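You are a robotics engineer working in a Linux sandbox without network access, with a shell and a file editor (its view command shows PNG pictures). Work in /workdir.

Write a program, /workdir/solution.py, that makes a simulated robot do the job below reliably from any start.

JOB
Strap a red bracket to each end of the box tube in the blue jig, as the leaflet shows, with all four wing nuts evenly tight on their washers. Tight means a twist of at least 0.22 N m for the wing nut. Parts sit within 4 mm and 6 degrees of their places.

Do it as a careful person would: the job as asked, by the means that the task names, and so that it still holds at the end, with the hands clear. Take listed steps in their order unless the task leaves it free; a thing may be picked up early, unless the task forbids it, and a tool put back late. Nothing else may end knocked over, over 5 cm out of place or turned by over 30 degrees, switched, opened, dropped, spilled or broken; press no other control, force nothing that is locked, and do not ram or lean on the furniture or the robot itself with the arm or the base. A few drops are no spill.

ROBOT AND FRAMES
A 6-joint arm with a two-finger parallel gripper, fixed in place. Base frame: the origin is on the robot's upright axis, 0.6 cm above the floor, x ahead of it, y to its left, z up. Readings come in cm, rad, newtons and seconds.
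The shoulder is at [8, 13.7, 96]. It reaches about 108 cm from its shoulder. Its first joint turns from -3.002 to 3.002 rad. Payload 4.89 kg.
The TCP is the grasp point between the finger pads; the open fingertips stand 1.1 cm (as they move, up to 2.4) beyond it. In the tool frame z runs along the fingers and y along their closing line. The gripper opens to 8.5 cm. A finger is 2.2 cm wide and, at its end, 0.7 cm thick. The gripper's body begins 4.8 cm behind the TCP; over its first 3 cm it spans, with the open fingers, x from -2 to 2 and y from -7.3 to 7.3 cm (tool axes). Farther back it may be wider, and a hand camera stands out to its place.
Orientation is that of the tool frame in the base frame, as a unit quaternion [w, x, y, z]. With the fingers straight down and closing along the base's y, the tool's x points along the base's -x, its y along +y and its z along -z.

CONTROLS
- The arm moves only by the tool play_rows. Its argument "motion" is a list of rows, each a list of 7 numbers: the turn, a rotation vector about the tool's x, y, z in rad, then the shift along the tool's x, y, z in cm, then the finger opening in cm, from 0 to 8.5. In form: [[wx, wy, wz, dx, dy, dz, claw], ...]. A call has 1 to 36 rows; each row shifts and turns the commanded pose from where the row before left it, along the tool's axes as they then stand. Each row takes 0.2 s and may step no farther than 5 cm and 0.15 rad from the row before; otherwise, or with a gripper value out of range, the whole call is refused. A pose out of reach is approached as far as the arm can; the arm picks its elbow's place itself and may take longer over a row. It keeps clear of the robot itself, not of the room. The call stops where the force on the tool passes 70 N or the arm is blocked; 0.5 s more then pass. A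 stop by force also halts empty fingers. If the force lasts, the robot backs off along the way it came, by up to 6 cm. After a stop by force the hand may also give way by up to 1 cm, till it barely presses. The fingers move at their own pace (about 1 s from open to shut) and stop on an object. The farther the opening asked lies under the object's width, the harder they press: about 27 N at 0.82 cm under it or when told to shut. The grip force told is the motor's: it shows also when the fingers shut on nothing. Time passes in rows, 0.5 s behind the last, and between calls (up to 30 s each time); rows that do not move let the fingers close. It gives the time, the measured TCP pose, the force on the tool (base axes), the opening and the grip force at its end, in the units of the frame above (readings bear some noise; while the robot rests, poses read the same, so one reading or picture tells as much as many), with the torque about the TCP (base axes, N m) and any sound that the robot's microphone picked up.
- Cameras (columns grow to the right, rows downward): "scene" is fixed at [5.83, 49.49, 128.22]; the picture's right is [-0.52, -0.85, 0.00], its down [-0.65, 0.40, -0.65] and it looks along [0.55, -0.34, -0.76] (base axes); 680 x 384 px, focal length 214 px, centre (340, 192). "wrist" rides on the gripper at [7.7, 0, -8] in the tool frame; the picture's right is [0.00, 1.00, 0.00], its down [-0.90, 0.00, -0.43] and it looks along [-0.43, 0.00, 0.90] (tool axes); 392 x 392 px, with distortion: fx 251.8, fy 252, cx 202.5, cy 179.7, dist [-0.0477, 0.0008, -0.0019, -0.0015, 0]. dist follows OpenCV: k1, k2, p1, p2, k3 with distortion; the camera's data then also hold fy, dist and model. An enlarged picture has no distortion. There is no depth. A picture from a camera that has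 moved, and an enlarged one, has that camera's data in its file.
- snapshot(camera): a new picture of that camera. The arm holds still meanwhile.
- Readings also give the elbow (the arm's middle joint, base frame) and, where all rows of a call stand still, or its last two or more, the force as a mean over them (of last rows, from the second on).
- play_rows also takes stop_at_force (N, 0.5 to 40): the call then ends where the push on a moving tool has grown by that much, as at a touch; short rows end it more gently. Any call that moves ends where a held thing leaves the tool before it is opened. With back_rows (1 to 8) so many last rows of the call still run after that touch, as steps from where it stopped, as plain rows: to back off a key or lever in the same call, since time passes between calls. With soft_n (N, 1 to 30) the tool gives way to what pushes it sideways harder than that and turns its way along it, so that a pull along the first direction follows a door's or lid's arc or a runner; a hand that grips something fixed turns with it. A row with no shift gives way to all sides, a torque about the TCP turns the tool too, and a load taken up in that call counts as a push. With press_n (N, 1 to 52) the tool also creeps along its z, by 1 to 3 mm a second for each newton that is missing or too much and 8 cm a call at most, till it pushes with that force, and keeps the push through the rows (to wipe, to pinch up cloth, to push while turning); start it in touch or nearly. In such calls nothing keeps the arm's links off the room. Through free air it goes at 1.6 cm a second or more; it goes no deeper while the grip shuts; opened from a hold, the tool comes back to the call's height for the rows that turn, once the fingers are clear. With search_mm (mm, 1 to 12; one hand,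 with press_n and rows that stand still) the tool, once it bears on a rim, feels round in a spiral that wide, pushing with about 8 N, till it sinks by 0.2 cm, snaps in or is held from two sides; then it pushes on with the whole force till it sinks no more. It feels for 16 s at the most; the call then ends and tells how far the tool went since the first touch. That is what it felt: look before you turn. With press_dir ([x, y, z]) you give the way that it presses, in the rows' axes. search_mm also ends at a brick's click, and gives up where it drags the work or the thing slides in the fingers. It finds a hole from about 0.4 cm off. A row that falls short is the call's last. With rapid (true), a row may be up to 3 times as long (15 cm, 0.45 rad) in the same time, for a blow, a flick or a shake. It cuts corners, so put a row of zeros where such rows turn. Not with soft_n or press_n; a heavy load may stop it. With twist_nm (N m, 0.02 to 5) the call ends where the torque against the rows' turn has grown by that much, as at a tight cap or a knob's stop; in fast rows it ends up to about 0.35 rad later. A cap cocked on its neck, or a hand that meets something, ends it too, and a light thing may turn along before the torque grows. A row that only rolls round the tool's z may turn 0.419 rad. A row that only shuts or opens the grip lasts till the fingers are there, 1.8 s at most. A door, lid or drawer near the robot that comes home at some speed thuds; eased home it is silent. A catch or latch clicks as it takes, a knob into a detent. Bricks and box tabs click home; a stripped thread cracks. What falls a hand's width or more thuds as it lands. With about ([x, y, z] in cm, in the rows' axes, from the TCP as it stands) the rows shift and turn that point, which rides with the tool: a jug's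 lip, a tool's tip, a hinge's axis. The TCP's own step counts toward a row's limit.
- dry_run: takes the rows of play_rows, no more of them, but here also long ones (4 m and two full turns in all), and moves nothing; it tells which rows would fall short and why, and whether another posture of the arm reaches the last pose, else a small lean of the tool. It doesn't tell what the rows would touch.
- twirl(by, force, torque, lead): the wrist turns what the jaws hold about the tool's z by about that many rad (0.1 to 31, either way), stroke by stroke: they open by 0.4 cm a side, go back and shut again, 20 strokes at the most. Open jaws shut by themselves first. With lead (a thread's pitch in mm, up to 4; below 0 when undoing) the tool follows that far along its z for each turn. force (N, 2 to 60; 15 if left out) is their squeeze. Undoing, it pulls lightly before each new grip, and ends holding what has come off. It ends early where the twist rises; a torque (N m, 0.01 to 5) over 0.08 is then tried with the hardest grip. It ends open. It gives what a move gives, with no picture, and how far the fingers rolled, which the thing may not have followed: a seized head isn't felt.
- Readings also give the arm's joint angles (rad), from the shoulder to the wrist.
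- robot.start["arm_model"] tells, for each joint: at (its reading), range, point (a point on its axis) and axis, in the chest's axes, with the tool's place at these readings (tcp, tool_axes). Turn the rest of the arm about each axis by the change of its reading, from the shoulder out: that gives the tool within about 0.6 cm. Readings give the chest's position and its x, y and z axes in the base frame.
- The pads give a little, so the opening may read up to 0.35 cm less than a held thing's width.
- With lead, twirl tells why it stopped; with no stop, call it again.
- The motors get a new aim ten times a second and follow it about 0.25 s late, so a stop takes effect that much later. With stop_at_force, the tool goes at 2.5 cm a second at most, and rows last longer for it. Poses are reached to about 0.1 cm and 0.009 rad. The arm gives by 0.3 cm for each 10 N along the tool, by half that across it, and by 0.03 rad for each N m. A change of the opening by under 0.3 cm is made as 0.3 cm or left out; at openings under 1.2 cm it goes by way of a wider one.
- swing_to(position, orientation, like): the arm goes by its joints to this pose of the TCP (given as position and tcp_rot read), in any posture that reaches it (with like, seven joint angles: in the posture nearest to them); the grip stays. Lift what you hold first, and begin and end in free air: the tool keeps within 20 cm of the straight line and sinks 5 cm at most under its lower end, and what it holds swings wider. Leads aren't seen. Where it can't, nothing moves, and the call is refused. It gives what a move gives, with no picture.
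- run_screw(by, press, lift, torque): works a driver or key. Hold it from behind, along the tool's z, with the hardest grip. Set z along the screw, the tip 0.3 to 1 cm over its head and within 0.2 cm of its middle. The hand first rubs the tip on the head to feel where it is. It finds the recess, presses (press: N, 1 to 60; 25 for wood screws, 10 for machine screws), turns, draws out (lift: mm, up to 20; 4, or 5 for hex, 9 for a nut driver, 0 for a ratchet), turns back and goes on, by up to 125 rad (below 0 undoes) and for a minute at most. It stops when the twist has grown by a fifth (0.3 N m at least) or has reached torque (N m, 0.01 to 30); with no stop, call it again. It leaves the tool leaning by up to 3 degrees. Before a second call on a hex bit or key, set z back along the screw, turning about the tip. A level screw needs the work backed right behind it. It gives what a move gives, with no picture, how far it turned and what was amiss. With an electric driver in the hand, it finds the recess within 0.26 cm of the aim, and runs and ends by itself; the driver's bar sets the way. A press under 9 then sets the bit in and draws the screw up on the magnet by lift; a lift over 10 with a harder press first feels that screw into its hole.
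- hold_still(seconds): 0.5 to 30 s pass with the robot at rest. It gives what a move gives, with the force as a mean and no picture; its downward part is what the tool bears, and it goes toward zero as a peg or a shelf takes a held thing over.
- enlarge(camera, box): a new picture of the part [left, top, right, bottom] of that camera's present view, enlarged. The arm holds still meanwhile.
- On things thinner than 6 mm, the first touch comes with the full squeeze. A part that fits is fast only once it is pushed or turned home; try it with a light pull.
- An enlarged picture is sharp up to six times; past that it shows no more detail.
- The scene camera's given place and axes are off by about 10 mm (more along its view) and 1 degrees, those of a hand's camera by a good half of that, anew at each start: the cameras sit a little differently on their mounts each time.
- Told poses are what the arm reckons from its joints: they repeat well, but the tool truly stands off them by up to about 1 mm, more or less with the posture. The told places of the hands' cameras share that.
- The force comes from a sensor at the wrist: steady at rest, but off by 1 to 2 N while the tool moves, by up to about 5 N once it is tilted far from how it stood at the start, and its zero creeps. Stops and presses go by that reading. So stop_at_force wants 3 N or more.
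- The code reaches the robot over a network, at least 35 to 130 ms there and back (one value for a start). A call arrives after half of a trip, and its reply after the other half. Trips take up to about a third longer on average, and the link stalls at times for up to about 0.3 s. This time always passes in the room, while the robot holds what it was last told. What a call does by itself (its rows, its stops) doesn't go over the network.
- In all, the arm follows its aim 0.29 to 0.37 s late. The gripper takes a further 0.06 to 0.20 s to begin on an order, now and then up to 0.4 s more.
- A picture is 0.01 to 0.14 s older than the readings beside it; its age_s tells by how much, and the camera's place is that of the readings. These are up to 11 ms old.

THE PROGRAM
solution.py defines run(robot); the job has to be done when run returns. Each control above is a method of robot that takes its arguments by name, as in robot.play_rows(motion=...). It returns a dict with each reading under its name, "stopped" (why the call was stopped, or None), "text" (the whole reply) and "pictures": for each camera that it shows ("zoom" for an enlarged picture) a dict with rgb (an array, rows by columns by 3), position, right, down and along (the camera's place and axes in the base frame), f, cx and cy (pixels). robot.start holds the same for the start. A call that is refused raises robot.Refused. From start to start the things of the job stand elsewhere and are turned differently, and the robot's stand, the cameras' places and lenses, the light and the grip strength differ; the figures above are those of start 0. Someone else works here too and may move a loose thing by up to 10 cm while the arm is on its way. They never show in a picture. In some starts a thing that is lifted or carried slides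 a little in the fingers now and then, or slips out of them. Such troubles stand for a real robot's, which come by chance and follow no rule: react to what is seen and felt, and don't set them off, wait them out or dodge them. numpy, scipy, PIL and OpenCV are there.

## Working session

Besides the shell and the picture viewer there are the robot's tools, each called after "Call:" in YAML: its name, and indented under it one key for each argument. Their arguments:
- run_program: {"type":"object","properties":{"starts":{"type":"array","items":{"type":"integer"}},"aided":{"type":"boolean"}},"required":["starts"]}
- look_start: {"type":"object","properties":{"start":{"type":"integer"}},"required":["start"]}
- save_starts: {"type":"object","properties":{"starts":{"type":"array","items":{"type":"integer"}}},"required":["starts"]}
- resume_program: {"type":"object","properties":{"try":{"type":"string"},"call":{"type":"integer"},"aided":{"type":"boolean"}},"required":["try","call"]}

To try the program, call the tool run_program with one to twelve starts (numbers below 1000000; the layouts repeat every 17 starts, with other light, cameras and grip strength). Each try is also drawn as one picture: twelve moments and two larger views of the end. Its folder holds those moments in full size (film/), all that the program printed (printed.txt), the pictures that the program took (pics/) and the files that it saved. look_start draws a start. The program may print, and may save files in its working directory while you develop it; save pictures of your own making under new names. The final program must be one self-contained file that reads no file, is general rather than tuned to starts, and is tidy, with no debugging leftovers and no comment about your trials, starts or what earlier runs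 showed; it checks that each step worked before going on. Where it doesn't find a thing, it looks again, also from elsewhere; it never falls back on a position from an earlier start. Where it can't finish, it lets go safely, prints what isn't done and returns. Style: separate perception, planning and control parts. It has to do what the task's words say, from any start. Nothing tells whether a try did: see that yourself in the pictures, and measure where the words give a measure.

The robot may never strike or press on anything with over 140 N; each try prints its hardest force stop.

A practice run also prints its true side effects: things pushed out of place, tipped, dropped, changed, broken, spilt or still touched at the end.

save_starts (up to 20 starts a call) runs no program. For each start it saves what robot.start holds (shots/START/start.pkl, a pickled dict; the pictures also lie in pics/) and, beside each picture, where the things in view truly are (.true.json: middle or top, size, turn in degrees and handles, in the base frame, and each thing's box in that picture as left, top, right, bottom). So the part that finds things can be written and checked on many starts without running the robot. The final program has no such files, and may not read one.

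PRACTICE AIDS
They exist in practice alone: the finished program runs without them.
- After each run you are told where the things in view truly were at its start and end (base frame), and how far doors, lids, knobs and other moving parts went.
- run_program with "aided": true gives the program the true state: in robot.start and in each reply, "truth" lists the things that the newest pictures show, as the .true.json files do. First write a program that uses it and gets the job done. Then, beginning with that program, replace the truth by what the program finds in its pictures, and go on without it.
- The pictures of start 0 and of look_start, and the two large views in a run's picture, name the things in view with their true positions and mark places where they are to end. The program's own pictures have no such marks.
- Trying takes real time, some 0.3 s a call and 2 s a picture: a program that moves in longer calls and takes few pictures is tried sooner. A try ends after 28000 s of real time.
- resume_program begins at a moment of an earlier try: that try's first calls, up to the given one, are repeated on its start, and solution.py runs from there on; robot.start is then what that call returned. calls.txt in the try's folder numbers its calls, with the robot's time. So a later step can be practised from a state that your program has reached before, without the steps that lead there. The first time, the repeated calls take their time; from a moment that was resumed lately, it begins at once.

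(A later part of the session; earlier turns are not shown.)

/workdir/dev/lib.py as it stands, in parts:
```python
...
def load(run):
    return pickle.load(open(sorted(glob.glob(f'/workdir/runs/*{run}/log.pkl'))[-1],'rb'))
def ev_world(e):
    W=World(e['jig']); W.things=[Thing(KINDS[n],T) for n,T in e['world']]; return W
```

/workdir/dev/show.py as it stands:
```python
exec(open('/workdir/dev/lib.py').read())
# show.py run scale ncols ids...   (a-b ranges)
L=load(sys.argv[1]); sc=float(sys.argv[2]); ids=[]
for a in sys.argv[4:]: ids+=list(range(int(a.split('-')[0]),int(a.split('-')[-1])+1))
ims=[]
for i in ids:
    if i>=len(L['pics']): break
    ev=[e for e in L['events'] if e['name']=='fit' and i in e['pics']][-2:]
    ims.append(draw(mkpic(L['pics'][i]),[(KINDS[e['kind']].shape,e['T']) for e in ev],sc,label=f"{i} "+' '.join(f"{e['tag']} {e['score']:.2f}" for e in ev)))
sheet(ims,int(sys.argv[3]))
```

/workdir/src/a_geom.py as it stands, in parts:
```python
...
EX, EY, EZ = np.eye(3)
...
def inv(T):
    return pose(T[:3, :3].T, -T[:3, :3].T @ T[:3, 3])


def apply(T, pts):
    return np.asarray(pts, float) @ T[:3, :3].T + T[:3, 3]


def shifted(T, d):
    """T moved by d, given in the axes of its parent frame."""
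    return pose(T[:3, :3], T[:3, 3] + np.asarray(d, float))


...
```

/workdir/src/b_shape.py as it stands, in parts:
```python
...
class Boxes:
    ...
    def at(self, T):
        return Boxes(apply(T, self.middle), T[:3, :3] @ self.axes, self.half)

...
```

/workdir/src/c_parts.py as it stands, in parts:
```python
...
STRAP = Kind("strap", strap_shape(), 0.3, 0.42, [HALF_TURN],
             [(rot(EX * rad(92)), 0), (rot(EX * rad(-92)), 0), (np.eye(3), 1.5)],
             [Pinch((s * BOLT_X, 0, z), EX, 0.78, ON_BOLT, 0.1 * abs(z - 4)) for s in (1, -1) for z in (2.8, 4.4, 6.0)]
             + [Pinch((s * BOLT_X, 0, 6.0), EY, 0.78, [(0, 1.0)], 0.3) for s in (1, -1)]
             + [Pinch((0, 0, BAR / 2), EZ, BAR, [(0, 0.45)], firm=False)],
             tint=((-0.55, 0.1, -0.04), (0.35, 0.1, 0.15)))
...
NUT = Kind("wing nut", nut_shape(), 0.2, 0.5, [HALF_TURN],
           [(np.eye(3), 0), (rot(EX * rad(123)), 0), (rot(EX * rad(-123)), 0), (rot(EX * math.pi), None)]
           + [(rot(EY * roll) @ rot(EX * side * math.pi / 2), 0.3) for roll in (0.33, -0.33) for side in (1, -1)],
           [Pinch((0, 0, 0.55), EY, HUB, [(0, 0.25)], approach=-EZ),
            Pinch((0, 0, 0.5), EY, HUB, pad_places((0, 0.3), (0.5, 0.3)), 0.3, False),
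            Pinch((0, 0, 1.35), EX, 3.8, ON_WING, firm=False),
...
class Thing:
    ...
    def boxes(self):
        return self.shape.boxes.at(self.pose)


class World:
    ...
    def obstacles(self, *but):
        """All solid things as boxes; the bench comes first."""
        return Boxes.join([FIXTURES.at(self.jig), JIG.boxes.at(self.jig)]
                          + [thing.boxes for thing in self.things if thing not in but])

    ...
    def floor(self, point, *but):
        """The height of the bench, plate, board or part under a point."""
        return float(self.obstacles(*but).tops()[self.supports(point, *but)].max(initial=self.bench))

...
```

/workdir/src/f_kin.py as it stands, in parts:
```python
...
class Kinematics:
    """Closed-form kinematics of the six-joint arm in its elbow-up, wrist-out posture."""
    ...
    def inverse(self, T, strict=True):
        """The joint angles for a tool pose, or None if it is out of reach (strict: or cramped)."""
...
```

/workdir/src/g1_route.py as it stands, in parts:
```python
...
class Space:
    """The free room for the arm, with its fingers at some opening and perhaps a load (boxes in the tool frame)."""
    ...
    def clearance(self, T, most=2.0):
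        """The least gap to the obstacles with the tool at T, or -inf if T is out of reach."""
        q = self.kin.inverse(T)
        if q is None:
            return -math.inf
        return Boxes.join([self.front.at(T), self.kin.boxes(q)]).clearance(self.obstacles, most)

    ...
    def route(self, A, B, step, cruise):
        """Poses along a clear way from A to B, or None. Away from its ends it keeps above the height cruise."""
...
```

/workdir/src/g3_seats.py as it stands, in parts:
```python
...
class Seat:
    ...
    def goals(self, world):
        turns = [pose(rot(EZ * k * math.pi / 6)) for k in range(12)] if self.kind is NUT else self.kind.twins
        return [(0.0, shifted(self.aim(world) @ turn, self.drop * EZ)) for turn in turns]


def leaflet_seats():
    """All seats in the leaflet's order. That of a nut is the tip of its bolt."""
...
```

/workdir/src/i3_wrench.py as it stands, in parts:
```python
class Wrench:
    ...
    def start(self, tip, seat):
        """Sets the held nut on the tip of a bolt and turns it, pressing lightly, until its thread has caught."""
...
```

```bash
cd /workdir; grep -v "state \|height\|candidate" runs/022_start7/log.txt | cut -c1-190 | head -90; tail -1 runs/022_start*/log.txt
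```

```text
[9|21] calibrate [0.72, 0.73, 0.34, 0.75, 0.76, 0.75, 0.75, 0.77, 0.33] [0.081 0.264 1.509] [47.165 47.602 74.071]
[9|21] calibrate [0.73, 0.73, 0.72, 0.75, 0.76, 0.75, 0.74, 0.77, 0.75] [0.106 0.287 1.507] [47.163 47.598 74.068]
[9|21] calibrate [0.73, 0.73, 0.72, 0.75, 0.76, 0.75, 0.75, 0.77, 0.75] [0.105 0.287 1.507] [47.163 47.598 74.068]
[18|44] touch 0.018
[18|44] calibrate [0.73, 0.73, 0.72, 0.75, 0.76, 0.75, 0.75, 0.77, 0.75] [0.105 0.308 1.494] [47.163 47.598 74.085]
[21|51] examine batten board 0.81 at [-28.62   1.56  -0.23] tilt 0.3 moved [-0.02  0.   -0.17] [ 0.4 -0.5 -0.1] | truth-fit [ 0.05 -0.06  2.14] tilt 0
[24|57] examine peg board 0.88 at [23.43  2.69 -0.21] tilt 0.3 moved [-0.02  0.01 -0.1 ] [0.1 0.3 0.1] | truth-fit [ 0.01 -0.05  0.72] tilt 0
[27|63] recognise wing nut lying 0.686
[27|63] examine wing nut 0.69 at [27.15  0.25  1.26] tilt 90.6 moved [ 0.4  -0.5   1.04] [65.2 62.9  3.1] | truth-fit [ 0.02 -0.04 -0.04] tilt 90
[30|69] recognise wing nut lying 0.667
[30|69] examine wing nut 0.67 at [ 20.82 -12.53  -0.  ] tilt 89.5 moved [ 0.07 -0.03 -0.22] [-17.9 -88.8  26.3] | truth-fit [ 0.01 -0.04  0.02] tilt 90
[33|75] recognise wing nut lying 0.654
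[33|75] examine wing nut 0.65 at [ 25.19 -11.02   0.01] tilt 90.2 moved [ 0.69 -0.27 -0.2 ] [ 50.7 -90.4  87. ] | truth-fit [ 0.06 -0.06  0.  ] tilt 90
[36|81] recognise wing nut lying 0.687
[36|81] examine wing nut 0.69 at [26.76 14.36  0.03] tilt 89.2 moved [ 0.51  0.11 -0.19] [-6.2 92.8 49.7] | truth-fit [ 0.04 -0.1  -0.01] tilt 90
[36|81] ===== left strap 144.700
[39|87] examine strap 0.52 at [-10.09  13.39  -0.31] tilt 92.2 moved [-0.03 -0.03 -0.09] [0.6 0.4 0.1] | truth-fit [0.06 0.03 0.02] tilt 92
[39|87] plan strap 31 checked; [(2, 2, 0.25, 0.3), (42, 50, 0.78, 1.8)]
[40|89] last look strap 0.55 at [-10.04  13.41  -0.31] tilt 92.2 moved [0.05 0.02 0.  ] [ 0.  -0.  -0.3] | truth-fit [0.01 0.01 0.02] tilt 92
[40|95] gripped 0.250 of 0.250 63.400 F [ 0.   0.1 -0.1] off [-0.078 -0.025  0.043]
[41|98] in hand (first 0.64) strap 0.64 at [-10.02  13.34   3.65] tilt 93.0 moved [-0.07  0.01  0.04] [ 0.6 -1.   0.3] | truth-fit [-0.06 -0.01 -0.07] tilt 93
[42|100] in hand (first 0.68) strap 0.68 at [-39.84 -12.52   2.13] tilt 92.3 moved [-0.02  0.    0.03] [ 0.2 -0.2  0. ] | truth-fit [ 0.03 -0.01 -0.08] tilt 92
[45|114] examine strap 0.52 at [-40.   -12.39  -0.26] tilt 92.6 moved [ 0.03  0.02 -0.  ] [ 0.2 -0.3  0.3] | truth-fit [ 0.05  0.01 -0.02] tilt 92
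[45|114] plan strap 3 checked; [(43, 50, 0.78, 1.8)]
[46|116] last look strap 0.63 at [-39.98 -12.44  -0.26] tilt 92.6 moved [ 0.02 -0.05 -0.  ] [-0.  -0.  -0.1] | truth-fit [ 0.03  0.06 -0.02] tilt 92
[46|122] gripped 0.760 of 0.780 68.900 F [ 1.1 -2.3  0.3] off [-0.033 -0.015 -0.015]
[47|125] in hand (first 0.62) strap 0.62 at [-39.98 -12.43   3.66] tilt 92.2 moved [0.03 0.03 0.  ] [ 0.1  0.3 -0.2] | truth-fit [-0.02 -0.    0.08] tilt 92
[48|127] in hand (first 0.67) strap 0.67 at [-9.22 -0.09  6.19] tilt 0.3 moved [ 0.   -0.    0.02] [0.  0.3 0.2] | truth-fit [-0.08 -0.01  0.02] tilt 0
[51|140] examine strap 0.67 at [-9.33  0.    3.68] tilt 0.2 moved [-0.01 -0.03 -0.05] [ 0.2 -0.  -0.1] | truth-fit [ 0.07 -0.02  0.04] tilt 0
[51|140] ===== right strap 258.100
[54|146] examine strap 0.61 at [ 9.23 13.2  -0.29] tilt 91.8 moved [-0.02 -0.03 -0.01] [0.2 0.1 0. ] | truth-fit [ 0.06 -0.09  0.  ] tilt 92
[54|146] plan strap 31 checked; [(2, 2, 0.25, 0.3), (42, 50, 0.78, 1.8)]
[55|148] last look strap 0.55 at [ 9.25 13.2  -0.29] tilt 91.8 moved [ 0.02 -0.    0.  ] [ 0.  -0.  -0.1] | truth-fit [ 0.04 -0.09  0.  ] tilt 92
[55|154] gripped 0.250 of 0.250 63.500 F [ 0.  -0.2  0.3] off [0.049 0.035 0.038]
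[56|157] in hand (first 0.65) strap 0.65 at [ 9.27 13.29  3.72] tilt 92.5 moved [-0.05  0.01  0.03] [ 0.7 -1.1  0.3] | truth-fit [-0.03 -0.04 -0.09] tilt 92
[57|159] in hand (first 0.62) strap 0.62 at [-39.99 -12.34   2.18] tilt 92.2 moved [0.06 0.01 0.04] [ 0.1 -6.7 -0.1] | truth-fit [-0.06 -0.01  0.57] tilt 92
[58|161] in hand (first 0.64) strap 0.68 at [-40.   -12.35   1.51] tilt 92.1 moved [-0.15  0.01  0.75] [-0.   5.7 -0.1] | truth-fit [ 0.08 -0.01 -0.2 ] tilt 92
[59|164] in hand (first 0.67) strap 0.67 at [-39.94 -12.41   2.36] tilt 91.0 moved [ 0.05 -0.   -0.04] [-1.1  2.  -0.1] | truth-fit [ 0.07  0.01 -0.05] tilt 92
[62|178] examine strap 0.51 at [-39.96 -12.37  -0.27] tilt 92.7 moved [0.01 0.08 0.18] [ 0.5 -0.5  0. ] | truth-fit [ 0.01 -0.   -0.01] tilt 92
[62|178] plan strap 2 checked; [(43, 50, 0.78, 1.8)]
[63|180] last look strap 0.60 at [-39.89 -12.38  -0.27] tilt 92.7 moved [ 0.07 -0.01  0.  ] [0. 0. 0.] | truth-fit [-0.05  0.01 -0.01] tilt 92
[63|186] gripped 0.760 of 0.780 68.600 F [ 0.8 -2.4 -0.8] off [-0.09  -0.087  0.045]
[64|189] in hand (first 0.64) strap 0.64 at [-39.93 -12.48   3.74] tilt 92.2 moved [ 0.01  0.03 -0.04] [ 0.6  0.4 -0.2] | truth-fit [-0.02 -0.03  0.05] tilt 92
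[64|189] SETBACK no clear way for the strap
[67|203] examine strap 0.56 at [-39.94 -12.33  -0.3 ] tilt 92.2 moved [-0.01  0.04 -0.01] [-0.3 -0.2  0.2] | truth-fit [0.06 0.02 0.01] tilt 92
[67|203] plan strap 3 checked; [(42, 50, 0.78, 1.8)]
[67|210] gripped 0.760 of 0.780 68.800 F [ 1.3 -2.4  0.4] off [-0.051  0.073 -0.07 ]
[68|213] in hand (first 0.54) strap 0.54 at [-39.92 -12.33   3.6 ] tilt 93.4 moved [-0.09 -0.01  0.04] [-0.1  1.2  0.1] | truth-fit [ 0.11  0.03 -0.06] tilt 92
[69|215] in hand (first 0.48) strap 0.48 at [ 9.37 -0.23  6.17] tilt 0.8 moved [-0.02  0.01  0.  ] [-0.3  0.6 -0.1] | truth-fit [ 0.09 -0.01 -0.01] tilt 1
[72|228] examine strap 0.68 at [9.4  0.03 3.67] tilt 0.1 moved [ 0.01  0.   -0.08] [ 0.  -0.5 -0.4] | truth-fit [-0.02 -0.03  0.04] tilt 0
[72|228] ===== tube 416.700
[75|234] examine tube 0.85 at [-46.31   2.28   2.19] tilt 0.2 moved [ 0.   -0.03 -0.01] [0.2 0.1 0. ] | truth-fit [ 0.   -0.01  0.02] tilt 0
[75|234] plan tube 2 checked; [(0, 0, 4.0, 0.2)]
[76|236] last look tube 0.87 at [-46.27   2.35   2.19] tilt 0.2 moved [ 0.04  0.06 -0.  ] [-0.  0.  0.] | truth-fit [-0.04 -0.07  0.02] tilt 0
[76|239] gripped 4.010 of 4.000 69.200 F [1.  1.  0.1] off [-0.033 -0.005 -0.032]
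[77|242] in hand (first 0.81) tube 0.81 at [-46.29   2.2    6.14] tilt 0.6 moved [0.   0.   0.04] [0.5 0.1 0.1] | truth-fit [-0.06  0.05  0.03] tilt 0
[78|244] in hand (first 0.77) tube 0.77 at [-0.01 -0.08  6.88] tilt 0.2 moved [ 0.   -0.    0.01] [-0.1  0.1  0.1] | truth-fit [-0.03 -0.04 -0.04] tilt 0
[81|256] examine tube 0.67 at [-0.07  0.13  3.29] tilt 1.6 moved [-0.04  0.13  0.06] [ 1.4 -0.2  0.1] | truth-fit [ 0.09 -0.11 -0.07] tilt 0
[81|256] ===== left bracket 472.800
[84|262] examine strap 0.63 at [-9.39  0.    3.69] tilt 0.1 moved [-0.07  0.    0.02] [-0.1 -0.  -0.1] | truth-fit [-0.   -0.02  0.02] tilt 0
[87|268] examine bracket 0.84 at [-24.61   3.23   2.97] tilt 0.2 moved [-0.    0.   -0.02] [ 0.1  0.3 -0. ] | truth-fit [0.04 0.07 0.05] tilt 90
[87|268] plan bracket 2 checked; [(0, 0, 3.8, 0.2)]
[88|270] last look bracket 0.82 at [-24.62   3.23   2.97] tilt 0.2 moved [-0.01  0.    0.  ] [-0.  0. -0.] | truth-fit [0.06 0.06 0.05] tilt 90
[88|273] gripped 3.760 of 3.800 69.200 F [-0.8 -1.4  0.4] off [-0.007  0.044 -0.025]
[89|276] in hand (first 0.78) bracket 0.78 at [-24.58   3.15   6.98] tilt 0.2 moved [0.01 0.02 0.03] [-0.   0.1  0.2] | truth-fit [ 0.   -0.01 -0.04] tilt 90
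[90|278] in hand (first 0.76) bracket 0.76 at [-9.64 -0.04  9.11] tilt 0.5 moved [-0. -0. -0.] [-0.3  0.  -0.1] | truth-fit [ 0.03 -0.03 -0.  ] tilt 90
[91|280] in hand (first 0.76) bracket 0.76 at [-9.62 -0.04  7.08] tilt 0.1 moved [ 0. -0. -0.] [ 0.1  0.2 -0. ] | truth-fit [ 0.02 -0.01 -0.04] tilt 90
[94|292] examine strap 0.61 at [-9.37  0.02  3.7 ] tilt 0.2 moved [0.02 0.02 0.01] [ 0.  -0.2  0. ] | truth-fit [0.05 0.03 0.01] tilt 0
[97|298] examine bracket 0.72 at [-9.62  0.07  4.65] tilt 0.6 moved [0.02 0.05 0.09] [ 0.2 -0.7  0.1] | truth-fit [ 0.01 -0.   -0.04] tilt 90
[97|298] ===== right bracket 538.500
[100|304] examine strap 0.67 at [9.39 0.01 3.7 ] tilt 0.1 moved [-0.01 -0.02  0.02] [-0.   0.1 -0. ] | truth-fit [0.06 0.05 0.02] tilt 0
[103|310] examine bracket 0.79 at [-31.51   0.35   3.01] tilt 0.2 moved [-0.    0.02 -0.04] [0.1 0.2 0. ] | truth-fit [ 0.02 -0.08  0.  ] tilt 90
[103|310] plan bracket 2 checked; [(0, 0, 3.8, 0.4)]
[104|312] last look bracket 0.88 at [-31.54   0.32   3.01] tilt 0.2 moved [-0.03 -0.03  0.  ] [-0. -0.  0.] | truth-fit [ 0.05 -0.06  0.  ] tilt 90
[104|315] gripped 3.760 of 3.800 66.200 F [ 0.2  0.9 -0.3] off [-0.062  0.017 -0.027]
[105|318] in hand (first 0.82) bracket 0.82 at [-31.47   0.31   6.99] tilt 0.2 moved [0.02 0.01 0.06] [-0.1  0.1  0. ] | truth-fit [ 0.   -0.06 -0.03] tilt 90
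[106|320] in hand (first 0.81) bracket 0.81 at [9.58 0.05 9.  ] tilt 0.2 moved [ 0.01 -0.01 -0.01] [0. 0. 0.] | truth-fit [ 0.    0.02 -0.01] tilt 90
[107|322] in hand (first 0.79) bracket 0.79 at [9.63 0.05 7.04] tilt 0.4 moved [ 0.   -0.   -0.01] [ 0.3 -0.  -0. ] | truth-fit [-0.07  0.03  0.03] tilt 90
[110|334] examine strap 0.47 at [9.46 0.04 3.69] tilt 1.0 moved [ 0.07  0.03 -0.  ] [ 0.1 -1.   0.2] | truth-fit [-0.    0.02  0.02] tilt 0
[113|340] examine bracket 0.72 at [9.52 0.08 4.7 ] tilt 3.1 moved [-0.13  0.06  0.07] [0.  3.3 0.2] | truth-fit [ 0.14 -0.1  -0.09] tilt 90
[113|340] ===== left rear washer 608.300
[116|346] examine washer 0.80 at [20.72  5.49  1.49] tilt 1.3 moved [-0.01 -0.02 -0.03] [ 0.6 -0.4 -1.1] | truth-fit [0.06 0.02 0.02] tilt 0
[119|352] examine washer 0.81 at [21.25 10.46  1.49] tilt 1.6 moved [-0.01 -0.01 -0.04] [ 2.  -0.9 -4.9] | truth-fit [ 0.05 -0.1   0.03] tilt 0
[119|352] plan washer 13 checked; [(1, 0, 2.4, 0.8)]
[120|354] last look washer 0.81 at [20.71  5.48  1.49] tilt 1.3 moved [-0.01 -0.01 -0.  ] [  0.    0.  -12.8] | truth-fit [0.07 0.02 0.02] tilt 0
[120|357] gripped 2.200 of 2.400 31.900 F [-0.2  0.2 -0.3] off [0.006 0.011 0.021]
[120|358] SETBACK the fingers did not get the washer
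[123|367] examine washer 0.82 at [20.87  5.49  1.46] tilt 0.7 moved [ 0.15  0.01 -0.03] [ 1.4 -0.9  5.8] | truth-fit [0.06 0.   0.05] tilt 0
[123|367] plan washer 13 checked; [(1, 0, 2.4, 0.9)]
[123|371] gripped 2.200 of 2.400 32.600 F [-0.1  0.3  0.1] off [-0.045 -0.038  0.021]tail: option used in invalid context -- 1
```

```bash
cd /workdir; for s in 5 7 8; do tail -n 1 runs/022_start$s/log.txt; done; grep -v "state \|height\|calibrate\|recognise" runs/022_start8/log.txt | cut -c1-170 | sed -n '17,200p' | grep -v "last look" | head -75
```

```text
[339|1195] real 2045.129 cpu 466.887
[164|559] real 752.246 cpu 122.925
[132|491] real 683.497 cpu 136.819
[20|49] examine batten board 0.77 at [-23.1    8.03  -0.18] tilt 0.3 moved [ 0.   -0.02 -0.08] [ 0.1 -0.4 -0.1] | truth-fit [-0.05 -0.06  2.09] tilt 0
[23|55] examine peg board 0.86 at [25.11 -3.66 -0.21] tilt 0.1 moved [-0.02  0.04 -0.11] [-0. -0.  0.] 
[26|61] examine wing nut 0.65 at [21.49 14.96  0.02] tilt 90.4 moved [-0.01  0.21 -0.2 ] [ 16.6 -98.3  74.2] | truth-fit [-0.01  0.01  0.09] tilt 90
[29|67] examine wing nut 0.72 at [12.53 -3.05  0.7 ] tilt 123.1 moved [ 0.28 -0.55 -0.31] [125.8  28.5 -43.4] | truth-fit [-0.08 -0.04  0.  ] tilt 123
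[32|73] examine wing nut 0.62 at [  9.7  -10.27  -0.1 ] tilt 122.9 moved [-0.05 -0.52 -0.31] [129.   17.8 -47.8] | truth-fit [ 0.01  0.   -0.  ] tilt 123
[35|79] examine wing nut 0.67 at [13.65 18.19  0.22] tilt 0.2 moved [0.4  0.19 0.  ] [ 0.1 -0.2 18.9] | truth-fit [-0.03 -0.05 -0.01] tilt 0
[35|79] rough hop wing nut 1.705 [ 0.  0. -1.]
[36|84]    >> play_rows stopped in row 2: the held thing left the tool; the commanded pose is now the measured one
[36|84] gripped 0.000 of 1.705 65.900 F [ 0.  -1.   1.9] off [-0.009  0.034 -0.288]
[36|85] SETBACK the fingers did not get the wing nut
[36|87] plan wing nut 7 checked; [(53, 56, 3.8, 3.0)]
[37|95] gripped 3.760 of 3.800 85.000 F [-1.2 -2.3 -1.3] off [0.018 0.039 0.006]
[38|98] in hand (first 0.71) wing nut 0.71 at [  9.73 -10.25   3.86] tilt 122.1 moved [-0.    0.02  0.03] [-0.1 -1.1 -0.2] | truth-fit [ 0.01 -0.01 -0.05] tilt 123
[39|100] in hand (first 0.70) wing nut 0.70 at [  0.56 -14.91   2.8 ] tilt 14.3 moved [-0.02  0.01  0.03] [ 0.1 -0.  -0.2] | truth-fit [ 0.01  0.04 -0.02] tilt 15
[42|112] examine wing nut 0.72 at [12.55 -2.44  0.77] tilt 90.5 moved [0.01 0.6  0.07] [ -45.7 -140.1  -37.9] | truth-fit [-0.01 -0.07  0.03] tilt 90
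[42|112] plan wing nut 3 checked; [(46, 36, 3.8, 2.4)]
[43|119] gripped 3.760 of 3.800 85.200 F [-1.2 -1.3  1.4] off [-0.03   0.03  -0.003]
[44|122] in hand (first 0.76) wing nut 0.76 at [12.54 -2.43  4.8 ] tilt 90.2 moved [-0.02  0.03  0.  ] [ 0.3  0.6 -0.6] | truth-fit [0.04 0.07 0.  ] tilt 90
[45|124] in hand (first 0.62) wing nut 0.62 at [  9.43 -14.85   2.83] tilt 14.4 moved [-0.02  0.01  0.03] [ 0.2 -0.3  0. ] | truth-fit [ 0.01 -0.06 -0.09] tilt 14
[45|131] ===== left strap 251.700
[48|138] examine strap 0.47 at [-7.67 13.19 -0.34] tilt 92.4 moved [ 0.5  -0.04 -0.39] [ 11.2 178.7   1.1] | truth-fit [-0.03 -0.01  0.05] tilt 92
[48|138] plan strap 26 checked; [(2, 2, 0.25, 0.3), (42, 50, 0.78, 1.8)]
[49|146] gripped 0.240 of 0.250 84.800 F [ 0.3  0.1 -0.7] off [0.007 0.006 0.007]
[50|149] in hand (first 0.56) strap 0.59 at [-7.73 13.18  3.89] tilt 93.1 moved [ 0.03  0.01 -0.31] [ 0.7 -2.4  0.1] | truth-fit [-0.03  0.    0.19] tilt 92
[51|151] in hand (first 0.56) strap 0.60 at [-20.72 -12.31   1.81] tilt 92.4 moved [-0.21  0.    0.35] [ 0.2 -2.7  0.2] | truth-fit [ 0.23  0.07 -0.09] tilt 92
[54|163] examine strap 0.48 at [-20.31 -12.42  -0.32] tilt 92.7 moved [ 0.18  0.02 -0.35] [ 0.6 -0.1  0.4] | truth-fit [ 0.03 -0.    0.02] tilt 92
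[54|163] plan strap 3 checked; [(33, 60, 0.78, 2.0)]
[55|171] gripped 0.770 of 0.780 90.700 F [-1.3 -0.9  0.1] off [-0.012  0.002  0.021]
[56|174] in hand (first 0.67) strap 0.67 at [-20.31 -12.45   3.73] tilt 92.5 moved [-0.03  0.02 -0.08] [0.4 0.1 0.4] | truth-fit [-0.01 -0.03  0.04] tilt 92
[57|176] in hand (first 0.61) strap 0.61 at [-9.46 -0.02  6.25] tilt 0.4 moved [0.01 0.01 0.03] [-0.2  0.2 -0.2] | truth-fit [ 0.   -0.    0.09] tilt 0
[60|188] examine strap 0.62 at [-9.4  -0.05  3.67] tilt 0.1 moved [-0.03 -0.06 -0.03] [ 0.1 -0.1  0. ] | truth-fit [-0.07 -0.03  0.04] tilt 0
[60|188] ===== right strap 357.000
[62|192] examine strap 0.55 at [ 4.57 15.05 -0.31] tilt 91.8 moved [-0.01 -0.02 -0.01] [-0.  -0.1 -0. ] | truth-fit [-0.02  0.02  0.02] tilt 92
[62|192] plan strap 25 checked; [(2, 2, 0.25, 0.3), (42, 50, 0.78, 1.8)]
[63|200] gripped 0.240 of 0.250 84.400 F [ 0.2 -0.2  0. ] off [-0.007  0.022 -0.008]
[64|203] in hand (first 0.51) strap 0.56 at [ 4.79 15.    3.6 ] tilt 92.8 moved [-0.22  0.01 -0.01] [ 0.9 -6.4  0.2] | truth-fit [ 0.25  0.03 -0.11] tilt 92
[65|205] in hand (first 0.58) strap 0.58 at [-20.46 -12.43   2.18] tilt 92.4 moved [ 0.01  0.01 -0.  ] [0.3 0.5 0.1] | truth-fit [ 0.24  0.   -0.1 ] tilt 91
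[68|219] examine strap 0.45 at [-20.47 -12.6   -0.38] tilt 92.8 moved [ 0.04 -0.19 -0.47] [-0.2 -1.   0.5] | truth-fit [-0.   -0.06  0.09] tilt 92
[68|219] plan strap 25 checked; [(3, 2, 0.25, 0.3), (42, 50, 0.78, 1.8)]
[69|227] gripped 0.240 of 0.250 84.400 F [-0.8 -0.4  0.2] off [-0.064  0.056  0.046]
[70|230] in hand (first 0.50) strap 0.57 at [-20.48 -12.44   3.65] tilt 93.8 moved [-0.19  0.01 -0.03] [ 0.8 -6.2  0.4] | truth-fit [ 0.22 -0.01 -0.05] tilt 93
[71|232] in hand (first 0.59) strap 0.59 at [-20.5  -12.38   2.15] tilt 92.3 moved [-0.01  0.01  0.  ] [ 0.  -0.2 -0.1] | truth-fit [ 0.23  0.04 -0.13] tilt 91
[74|245] examine strap 0.44 at [-20.45 -12.58  -0.4 ] tilt 92.9 moved [ 0.02 -0.19 -0.49] [-0.3 -0.6  0.2] | truth-fit [-0.02 -0.08  0.1 ] tilt 92
[74|245] plan strap 25 checked; [(3, 2, 0.25, 0.3), (42, 50, 0.78, 1.8)]
[75|253] gripped 0.240 of 0.250 84.800 F [-0.2 -0.4  0.3] off [-0.008 -0.007  0.024]
[76|256] in hand (first 0.51) strap 0.58 at [-20.39 -12.34   3.21] tilt 93.5 moved [-0.21  0.    0.35] [ 0.4 -1.6  0.5] | truth-fit [ 0.26  0.13 -0.5 ] tilt 93
[77|258] in hand (first 0.58) strap 0.58 at [-20.5  -12.4    2.25] tilt 92.0 moved [0. 0. 0.] [ 0.1  0.4 -0. ] | truth-fit [ 0.21  0.03 -0.45] tilt 91
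[80|270] examine strap 0.44 at [-20.44 -12.72  -0.37] tilt 93.1 moved [ 0.   -0.24  0.3 ] [-0.4 -1.1  0.5] | truth-fit [ 0.05 -0.    0.07] tilt 92
[80|270] plan strap 25 checked; [(3, 2, 0.25, 0.3), (42, 50, 0.78, 1.8)]
[81|278] gripped 0.240 of 0.250 84.500 F [-0.6 -0.5  0.2] off [-0.052  0.024 -0.045]
[82|281] in hand (first 0.49) strap 0.57 at [-20.45 -12.47   3.58] tilt 93.7 moved [-0.2   0.01 -0.03] [ 0.5 -7.2  0.5] | truth-fit [ 0.19  0.01 -0.03] tilt 93
[83|283] in hand (first 0.56) strap 0.56 at [-20.5  -12.39   2.25] tilt 91.9 moved [-0.02  0.    0.  ] [ 0.2  0.2 -0.1] | truth-fit [ 0.22  0.05 -0.13] tilt 91
[86|295] examine strap 0.45 at [-20.47 -12.61  -0.37] tilt 92.6 moved [ 0.03 -0.18 -0.53] [-0.1 -0.3  0.4] | truth-fit [-0.   -0.05  0.07] tilt 92
[86|295] plan strap 25 checked; [(3, 2, 0.25, 0.3), (42, 50, 0.78, 1.8)]
[87|303] gripped 0.240 of 0.250 84.600 F [-0.4 -0.3 -0.1] off [ 0.019 -0.069 -0.001]
[88|306] in hand (first 0.50) strap 0.57 at [-20.36 -12.35   3.27] tilt 93.0 moved [-0.21  0.01  0.35] [ 0.4 -2.3  0.4] | truth-fit [ 0.23  0.03 -0.44] tilt 93
[89|308] in hand (first 0.58) strap 0.58 at [-20.37 -12.43   2.2 ] tilt 92.2 moved [ 0.02 -0.    0.01] [0.  0.4 0.1] | truth-fit [ 0.24  0.08 -0.4 ] tilt 92
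[92|321] examine strap 0.45 at [-20.51 -12.66  -0.41] tilt 93.1 moved [-0.01 -0.25  0.08] [-0.1 -1.4  0.6] | truth-fit [ 0.04 -0.    0.11] tilt 92
[92|321] plan strap 25 checked; [(3, 2, 0.25, 0.3), (42, 50, 0.78, 1.8)]
[93|329] gripped 0.240 of 0.250 84.700 F [-0.3 -0.5  0.5] off [-0.059 -0.    -0.018]
[94|332] in hand (first 0.51) strap 0.61 at [-20.48 -12.46   3.55] tilt 93.7 moved [-0.22  0.02 -0.  ] [ 0.4 -5.6  0.1] | truth-fit [ 0.27  0.05 -0.16] tilt 93
[95|334] in hand (first 0.57) strap 0.57 at [-20.45 -12.41   2.2 ] tilt 92.7 moved [-0.    0.01  0.  ] [ 0.3 -0.1  0. ] | truth-fit [ 0.26  0.01 -0.18] tilt 92
[98|346] examine strap 0.44 at [-20.48 -12.63  -0.4 ] tilt 93.3 moved [ 0.03 -0.18 -0.41] [-0.1 -1.3  0.2] | truth-fit [ 0.01 -0.02  0.11] tilt 92
[98|346] plan strap 25 checked; [(3, 2, 0.25, 0.3), (42, 50, 0.78, 1.8)]
[99|354] gripped 0.240 of 0.250 84.400 F [-0.3 -0.5 -0.1] off [-0.08  -0.026  0.02 ]
[100|357] in hand (first 0.50) strap 0.57 at [-20.4  -12.44   3.62] tilt 94.0 moved [-0.2   0.01 -0.03] [ 0.5 -6.6  0.4] | truth-fit [ 0.22  0.07 -0.08] tilt 93
[101|359] in hand (first 0.57) strap 0.57 at [-20.44 -12.37   2.23] tilt 92.7 moved [-0.  0.  0.] [0.4 0.4 0. ] | truth-fit [ 0.24  0.1  -0.15] tilt 92
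[104|371] examine strap 0.44 at [-20.48 -12.59  -0.34] tilt 92.9 moved [-0.01 -0.15 -0.43] [-0.1 -0.8  0.5] | truth-fit [ 0.02 -0.07  0.05] tilt 92
[104|371] plan strap 25 checked; [(3, 2, 0.25, 0.3), (42, 50, 0.78, 1.8)]
[105|379] gripped 0.240 of 0.250 85.000 F [ 0.2 -1.   0. ] off [-0.086 -0.064 -0.032]
[106|382] in hand (first 0.52) strap 0.57 at [-20.37 -12.43   3.57] tilt 93.5 moved [-0.18  0.01 -0.02] [ 0.5 -7.3  0.4] | truth-fit [ 0.23  0.09 -0.04] tilt 93
[107|384] in hand (first 0.61) strap 0.61 at [-20.43 -12.38   2.16] tilt 92.4 moved [-0.01  0.01 -0.  ] [ 0.5  0.5 -0.1] | truth-fit [ 0.15  0.05 -0.13] tilt 91
[110|396] examine strap 0.44 at [-20.48 -12.55  -0.37] tilt 92.9 moved [ 0.   -0.21 -0.48] [-0.5 -0.6  0.3] | truth-fit [-0.07 -0.04  0.07] tilt 92
[110|396] plan strap 25 checked; [(3, 2, 0.25, 0.3), (42, 50, 0.78, 1.8)]
[111|404] gripped 0.240 of 0.250 84.600 F [-0.1 -0.4  0.6] off [-0.022  0.068 -0.08 ]
```

```bash
cd /workdir; python dev/show.py 022_start8 1.25 4 70 76 56 57 72 73 74 36
```

```text
(no output)
```

View /workdir/v/a.png

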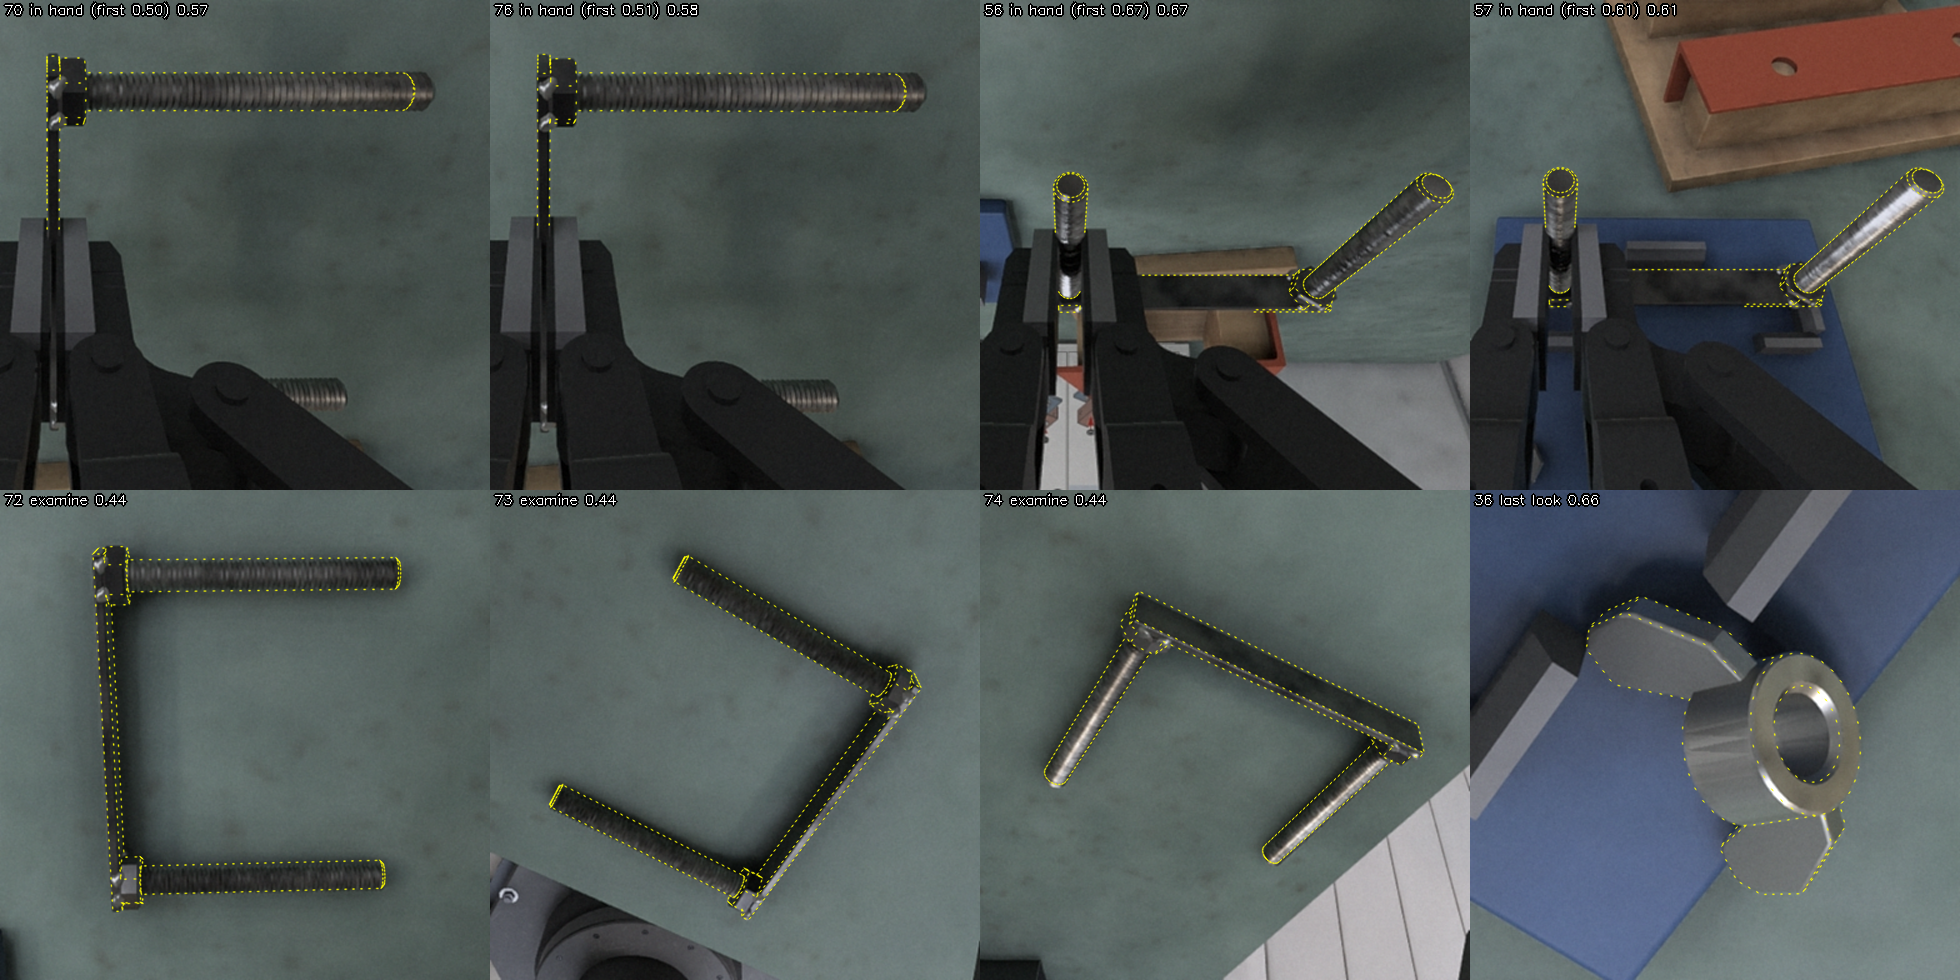

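```bash
cd /workdir; grep -v "state \|height\|calibrate\|recognise\|candidate\|last look" runs/022_start5/log.txt | sed 's/moved.*| truth-fit/tf/' | cut -c1-130 > /tmp/l.txt; grep -B3 "SETBACK" /tmp/l.txt | head -60; echo; sed -n '/left rear wing nut/,$p' /tmp/l.txt | head -52
```

```text
[51|139] rough hop wing nut 3.581 [ 0.  0. -1.]
[52|147] gripped 3.560 of 3.581 62.600 F [ 0.1 -1.1  0.8] off [-0.021 -0.026 -0.017]
[53|150] in hand (first 0.73) wing nut 0.73 at [15.6  11.05  3.95] tilt 91.0 tf [-0.    0.03 -0.06] tilt 90
[53|151] SETBACK the wing nut slipped out of the fingers
--
[68|199] plan strap 3 checked; [(63, 30, 0.78, 2.2)]
[69|207] gripped 0.780 of 0.780 62.900 F [ 1.4 -1.  -2.2] off [0.036 0.019 0.072]
[70|210] in hand (first 0.55) strap 0.55 at [-37.04 -12.42   3.61] tilt 94.5 tf [ 0.11 -0.09 -0.  ] tilt 92
[70|210] SETBACK no clear way for the strap
--
[79|236] plan strap 3 checked; [(63, 30, 0.78, 2.2)]
[80|244] gripped 0.780 of 0.780 62.600 F [ 1.8 -0.6 -0.2] off [-0.019  0.091  0.046]
[81|247] in hand (first 0.59) strap 0.59 at [-37.05 -12.42   3.61] tilt 94.7 tf [ 0.19 -0.07 -0.04] tilt 92
[81|247] SETBACK no clear way for the strap
--
[90|273] plan strap 3 checked; [(63, 30, 0.78, 2.2)]
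[91|281] gripped 0.780 of 0.780 62.800 F [ 0.9 -0.3 -1.7] off [-0.001 -0.043  0.013]
[92|284] in hand (first 0.61) strap 0.61 at [-37.02 -12.39   3.65] tilt 94.7 tf [ 0.18 -0.05  0.02] tilt 92
[92|284] SETBACK no clear way for the strap
--
[101|310] plan strap 3 checked; [(63, 30, 0.78, 2.2)]
[102|318] gripped 0.780 of 0.780 62.600 F [ 2.1 -0.4 -1.6] off [-0.057  0.035 -0.044]
[103|321] in hand (first 0.60) strap 0.60 at [-37.04 -12.46   3.64] tilt 94.9 tf [ 0.17 -0.01 -0.05] tilt 92
[103|321] SETBACK no clear way for the strap
--
[112|347] plan strap 3 checked; [(63, 30, 0.78, 2.2)]
[113|355] gripped 0.780 of 0.780 62.600 F [ 0.8 -0.9 -0.9] off [ 0.016 -0.015 -0.011]
[114|358] in hand (first 0.62) strap 0.62 at [-37.13 -12.51   3.6 ] tilt 95.0 tf [ 0.12 -0.09  0.02] tilt 92
[114|358] SETBACK no clear way for the strap
--
[123|384] plan strap 3 checked; [(63, 30, 0.78, 2.2)]
[124|392] gripped 0.780 of 0.780 62.600 F [ 1.  -1.3 -1.7] off [-0.037 -0.034 -0.079]
[125|395] in hand (first 0.60) strap 0.60 at [-37.15 -12.55   3.63] tilt 94.7 tf [0.1  0.   0.04] tilt 92
[125|395] SETBACK no clear way for the strap
--
[194|640] gripped 3.750 of 3.800 60.900 F [-0.7 -0.8  0.4] off [ 0.045 -0.033 -0.018]
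[195|643] in hand (first 0.85) bracket 0.85 at [-25.34  -2.89   7.06] tilt 0.5 tf [-0.09  0.   -0.04] tilt 90
[196|645] in hand (first 0.84) bracket 0.84 at [ 9.52 -0.15  6.96] tilt 1.9 tf [-0.01 -0.03 -0.04] tilt 89
[196|645] SETBACK the bracket has swung too far in the fingers
--
[205|671] examine washer 0.80 at [19.49  6.38  1.46] tilt 0.2 tf [-0.07  0.06  0.04] tilt 0
[205|671] plan washer 13 checked; [(0, 0, 2.4, 0.8)]
[206|676] gripped 2.200 of 2.400 35.600 F [-0.5  0.2  0.6] off [ 0.023 -0.013  0.071]
[206|677] SETBACK the fingers did not get the washer
[209|686] examine washer 0.80 at [19.52  6.38  1.48] tilt 1.0 tf [0.04 0.03 0.02] tilt 0
[209|686] plan washer 13 checked; [(1, 0, 2.4, 0.8)]
[209|690] gripped 2.200 of 2.400 35.100 F [-1.   0.   0.4] off [ 0.013 -0.013  0.009]
[209|691] SETBACK the fingers did not get the washer

[256|831] ===== left rear wing nut 1576.900
[259|837] examine wing nut 0.68 at [ -8.98 -15.03   0.24] tilt 0.4 tf [-0.05  0.06  0.06] tilt 0
[259|837] plan wing nut 13 checked; [(0, 0, 1.69, 0.6)]
[260|842] gripped 1.670 of 1.690 63.300 F [-1.7  0.1  1. ] off [-0.005 -0.049 -0.034]
[261|845] in hand (first 0.75) wing nut 0.75 at [ -8.96 -14.96   4.21] tilt 0.8 tf [-0.03 -0.04  0.  ] tilt 0
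[262|847] in hand (first 0.79) wing nut 0.79 at [-9.36  4.16  9.92] tilt 0.2 tf [ 0.09  0.02 -0.09] tilt 1
[262|851] first stroke: sunk 0.100 h 7.125 F [-1.9 -0.1  6.1] [-0.03 -0.2   0.07] roll 2.432
[262|854] hub 1.670 F [-1.2  0.3  0.7] [-0.05 -0.21  0.03] off [-0.009 -0.041 -0.002] roll -0.711
[262|855] turned 3.613 h 7.178 F [-2.1 -0.4  0.8] [ 0.02 -0.33  0.02] 1.670
[262|858] hub 1.670 F [-2.3  0.3  0.8] [-0.03 -0.36  0.05] off [ 0.002 -0.061 -0.014] roll -0.248
[262|859] turned 3.150 h 7.116 F [-1.9  1.   0.6] [-0.19 -0.34  0.01] 1.670
[262|862] hub 1.670 F [-2.2  0.5  1.2] [-0.08 -0.36  0.03] off [-0.017 -0.073 -0.036] roll -0.236
[262|863] turned 3.141 h 7.053 F [-2.1  0.6  1.3] [-0.1  -0.34  0.  ] 1.670
[262|866] hub 1.670 F [-1.6  0.8  0.9] [-0.11 -0.29  0.02] off [-0.012 -0.065 -0.059] roll -0.237
[262|867] turned 3.137 h 6.991 F [-1.   0.9  1.2] [-0.12 -0.15 -0.01] 1.670
[262|870] hub 1.670 F [-1.5  0.7  1.4] [-0.11 -0.25  0.04] off [ 0.002 -0.061 -0.061] roll -0.242
[262|871] turned 3.146 h 6.928 F [-1.7  0.2  0.8] [-0.18 -0.28  0.  ] 1.670
[262|874] hub 1.670 F [-1.4 -0.3  0.9] [ 0.05 -0.22  0.03] off [-0.019 -0.037 -0.044] roll -0.243
[262|875] turned 1.428 h 6.900 F [-1.3 -0.7  0.7] [ 0.05 -0.43  0.03] 1.670
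[262|876] ===== left front wing nut 1686.400
[265|883] examine wing nut 0.65 at [  0.51 -15.3    0.02] tilt 89.9 tf [ 0.01  0.04 -0.01] tilt 90
[265|883] plan wing nut 120 checked; [(0, 1, 2.0, 1.5), (0, 66, 3.7, 3.3)]
[266|891] gripped 2.010 of 2.000 62.500 F [-1.8  0.2  0.9] off [ 0.078 -0.023  0.04 ]
[267|894] in hand (first 0.71) wing nut 0.71 at [  0.53 -15.29   4.03] tilt 90.8 tf [-0.04  0.01  0.02] tilt 90
[268|896] in hand (first 0.80) wing nut 0.80 at [  0.55 -14.96   2.62] tilt 89.7 tf [0.05 0.06 0.01] tilt 89
[271|908] examine wing nut 0.69 at [  0.54 -14.86   0.  ] tilt 90.2 tf [0.04 0.02 0.  ] tilt 90
[271|908] plan wing nut 120 checked; [(1, 1, 2.0, 1.5), (0, 66, 3.7, 3.3)]
[272|916] gripped 1.950 of 2.000 63.100 F [-1.7  0.6  0.7] off [-0.055 -0.067  0.017]
[273|919] in hand (first 0.80) wing nut 0.80 at [  0.56 -14.89   4.07] tilt 90.3 tf [-0.02  0.05 -0.04] tilt 90
[274|921] in hand (first 0.80) wing nut 0.80 at [  0.51 -14.89   2.62] tilt 89.7 tf [-0.06  0.05  0.12] tilt 89
[277|933] examine wing nut 0.69 at [  0.51 -14.92   0.02] tilt 90.3 tf [-0.02  0.02 -0.02] tilt 90
[277|933] plan wing nut 114 checked; [(1, 1, 2.0, 1.5), (0, 66, 3.7, 3.3)]
[278|941] gripped 2.010 of 2.000 62.700 F [-1.6  1.   1. ] off [ 0.041 -0.048  0.031]
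[279|944] in hand (first 0.79) wing nut 0.79 at [  0.58 -14.96   4.1 ] tilt 90.4 tf [-0.06  0.04 -0.  ] tilt 90
[280|946] in hand (first 0.60) wing nut 0.67 at [  0.11 -14.92   2.05] tilt 90.1 tf [ 0.36 -0.03 -0.56] tilt 90
[281|950] in hand (first 0.64) wing nut 0.67 at [  0.55 -14.9    2.74] tilt 90.5 tf [ 0.21 -0.04 -0.34] tilt 90
[282|953] in hand (first 0.63) wing nut 0.63 at [  0.55 -14.91   2.54] tilt 90.1 tf [ 0.26 -0.11 -0.35] tilt 89
[285|965] examine wing nut 0.69 at [  0.85 -14.96   0.  ] tilt 90.1 tf [-0.    0.08  0.  ] tilt 90
[285|965] plan wing nut 120 checked; [(0, 1, 2.0, 1.5), (0, 66, 3.7, 3.3)]
[286|973] gripped 2.010 of 2.000 62.700 F [-1.4  1.2  1.8] off [ 0.099 -0.011  0.028]
[287|976] in hand (first 0.65) wing nut 0.65 at [  0.8  -15.     3.99] tilt 91.5 tf [ 0.03  0.02 -0.02] tilt 91
[288|978] in hand (first 0.79) wing nut 0.79 at [  0.51 -14.93   2.59] tilt 89.2 tf [ 0.02  0.03 -0.02] tilt 89
[291|990] examine wing nut 0.69 at [  0.52 -14.87   0.01] tilt 90.0 tf [-0.02 -0.03 -0.01] tilt 90
[291|990] plan wing nut 120 checked; [(1, 1, 2.0, 1.5), (0, 66, 3.7, 3.3)]
[292|998] gripped 2.010 of 2.000 62.200 F [-1.7  1.8  0.9] off [-0.104 -0.019 -0.017]
[293|1001] in hand (first 0.78) wing nut 0.78 at [  0.52 -14.9    4.07] tilt 89.9 tf [ 0.03  0.   -0.04] tilt 90
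[294|1003] in hand (first 0.78) wing nut 0.78 at [  0.6  -14.95   2.61] tilt 90.0 tf [-0.03  0.03  0.  ] tilt 90
[297|1017] examine wing nut 0.68 at [  0.44 -14.91   0.01] tilt 90.0 tf [-0.01  0.09 -0.01] tilt 90
[297|1017] plan wing nut 120 checked; [(1, 1, 2.0, 1.5), (0, 66, 3.7, 3.3)]
[298|1025] gripped 1.950 of 2.000 62.900 F [-2.3  1.4  0.6] off [-0.006 -0.076  0.023]
[299|1028] in hand (first 0.79) wing nut 0.79 at [  0.37 -14.9    4.09] tilt 89.9 tf [0.02 0.02 0.09] tilt 90
[300|1030] in hand (first 0.80) wing nut 0.80 at [  0.43 -14.97   2.55] tilt 89.5 tf [0.02 0.01 0.04] tilt 89
```

```bash
cd /workdir; cat > /tmp/v1.py <<'E'
exec(open('/workdir/dev/lib.py').read())
for s,pic in ((5,70),(7,64)):
    L=load(f'022_start{s}'); kin=Kinematics(pickle.load(open(f'/workdir/shots/{s}/start.pkl','rb')))
    e=[e for e in L['events'] if e['name']=='fit' and e['pics']==[pic]][0]; W=ev_world(e); A=L['pics'][pic]['tool']; hold=inv(A)@e['T']
    seat=leaflet_seats()[0 if s==5 else 1]; S=Space(kin,W.obstacles(),.78,STRAP.shape.boxes.at(hold))
    for _,G in seat.goals(W):
        for nm,h in (('fit',hold),('nom',inv(A)@e['prior'])):
            B=shifted(G,2.5*EZ)@inv(h); print(s,nm,'A',kin.inverse(A),'B',kin.inverse(B,False),S.clearance(A),S.clearance(B),[S.route(A,B,3,c) is not None for c in (W.bench+7,0)] if S.clearance(B)>-9 else '')
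R=[]
for f in glob.glob('/workdir/runs/02[2]_*/log.pkl'):
    for e in pickle.load(open(f,'rb'))['events']:
        if e['name']=='fit' and e['tag']=='examine' and e['kind']=='wing nut':
            T=e['T']; W=ev_world(e); m=apply(T,NUT.shape.middle); R.append((round(math.degrees(math.acos(T[2,2]))),round(math.asin(T[2,0]),2),round(float(apply(T,NUT.shape.corners)[:,2].min()-W.floor(m)),2)))
print(sorted(R))
E
python /tmp/v1.py
```

```text
5 fit A [ 1.519  0.898  2.025  3.653  2.484 -2.424] B [0.997 0.811 1.397 2.172 2.122 1.635] 2.0 1.120000000009144 [False, False]
5 nom A [ 1.519  0.898  2.025  3.653  2.484 -2.424] B [0.987 0.803 1.399 2.172 2.094 1.632] 2.0 1.081926717651841 [False, False]
5 fit A [ 1.519  0.898  2.025  3.653  2.484 -2.424] B [ 0.55   0.615  1.71   2.096  1.064 -2.024] 2.0 1.12000000000999 [True, True]
5 nom A [ 1.519  0.898  2.025  3.653  2.484 -2.424] B [ 0.56   0.607  1.717  2.115  1.087 -1.996] 2.0 1.15847238202117 [True, True]
7 fit A [1.556 0.674 1.973 2.954 2.259 1.116] B [ 0.824  0.793  1.597  2.404  2.437 -1.594] 2.0 1.120000000009486 [False, False]
7 nom A [1.556 0.674 1.973 2.954 2.259 1.116] B [ 0.826  0.792  1.606  2.426  2.443 -1.606] 2.0 1.0675549285881019 [False, False]
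7 fit A [1.556 0.674 1.973 2.954 2.259 1.116] B [0.179 0.677 1.617 1.671 0.924 0.693] 2.0 1.1200000000086268 [True, True]
7 nom A [1.556 0.674 1.973 2.954 2.259 1.116] B [0.18  0.684 1.604 1.651 0.926 0.682] 2.0 1.2142930663834164 [True, True]
[(0, 0.0, -0.0), (0, -0.0, 0.02), (89, -0.36, -0.03), (90, -0.36, -0.04), (90, -0.36, -0.04), (90, -0.36, -0.03), (90, -0.36, -0.02), (90, -0.35, -0.01), (90, -0.35, 0.0), (90, -0.01, 0.02), (90, 0.0, -0.03), (90, -0.0, 0.01), (90, 0.35, -0.04), (90, 0.35, -0.03), (90, 0.35, -0.02), (90, 0.36, -0.06), (90, 0.36, -0.04), (90, 0.36, -0.03), (90, 0.36, -0.03), (90, 0.36, -0.03), (90, 0.4, -0.13), (91, -0.36, -0.03), (91, -0.01, -0.03), (91, 0.0, 0.01), (123, -0.0, 0.01), (123, 0.01, 0.0)]
```

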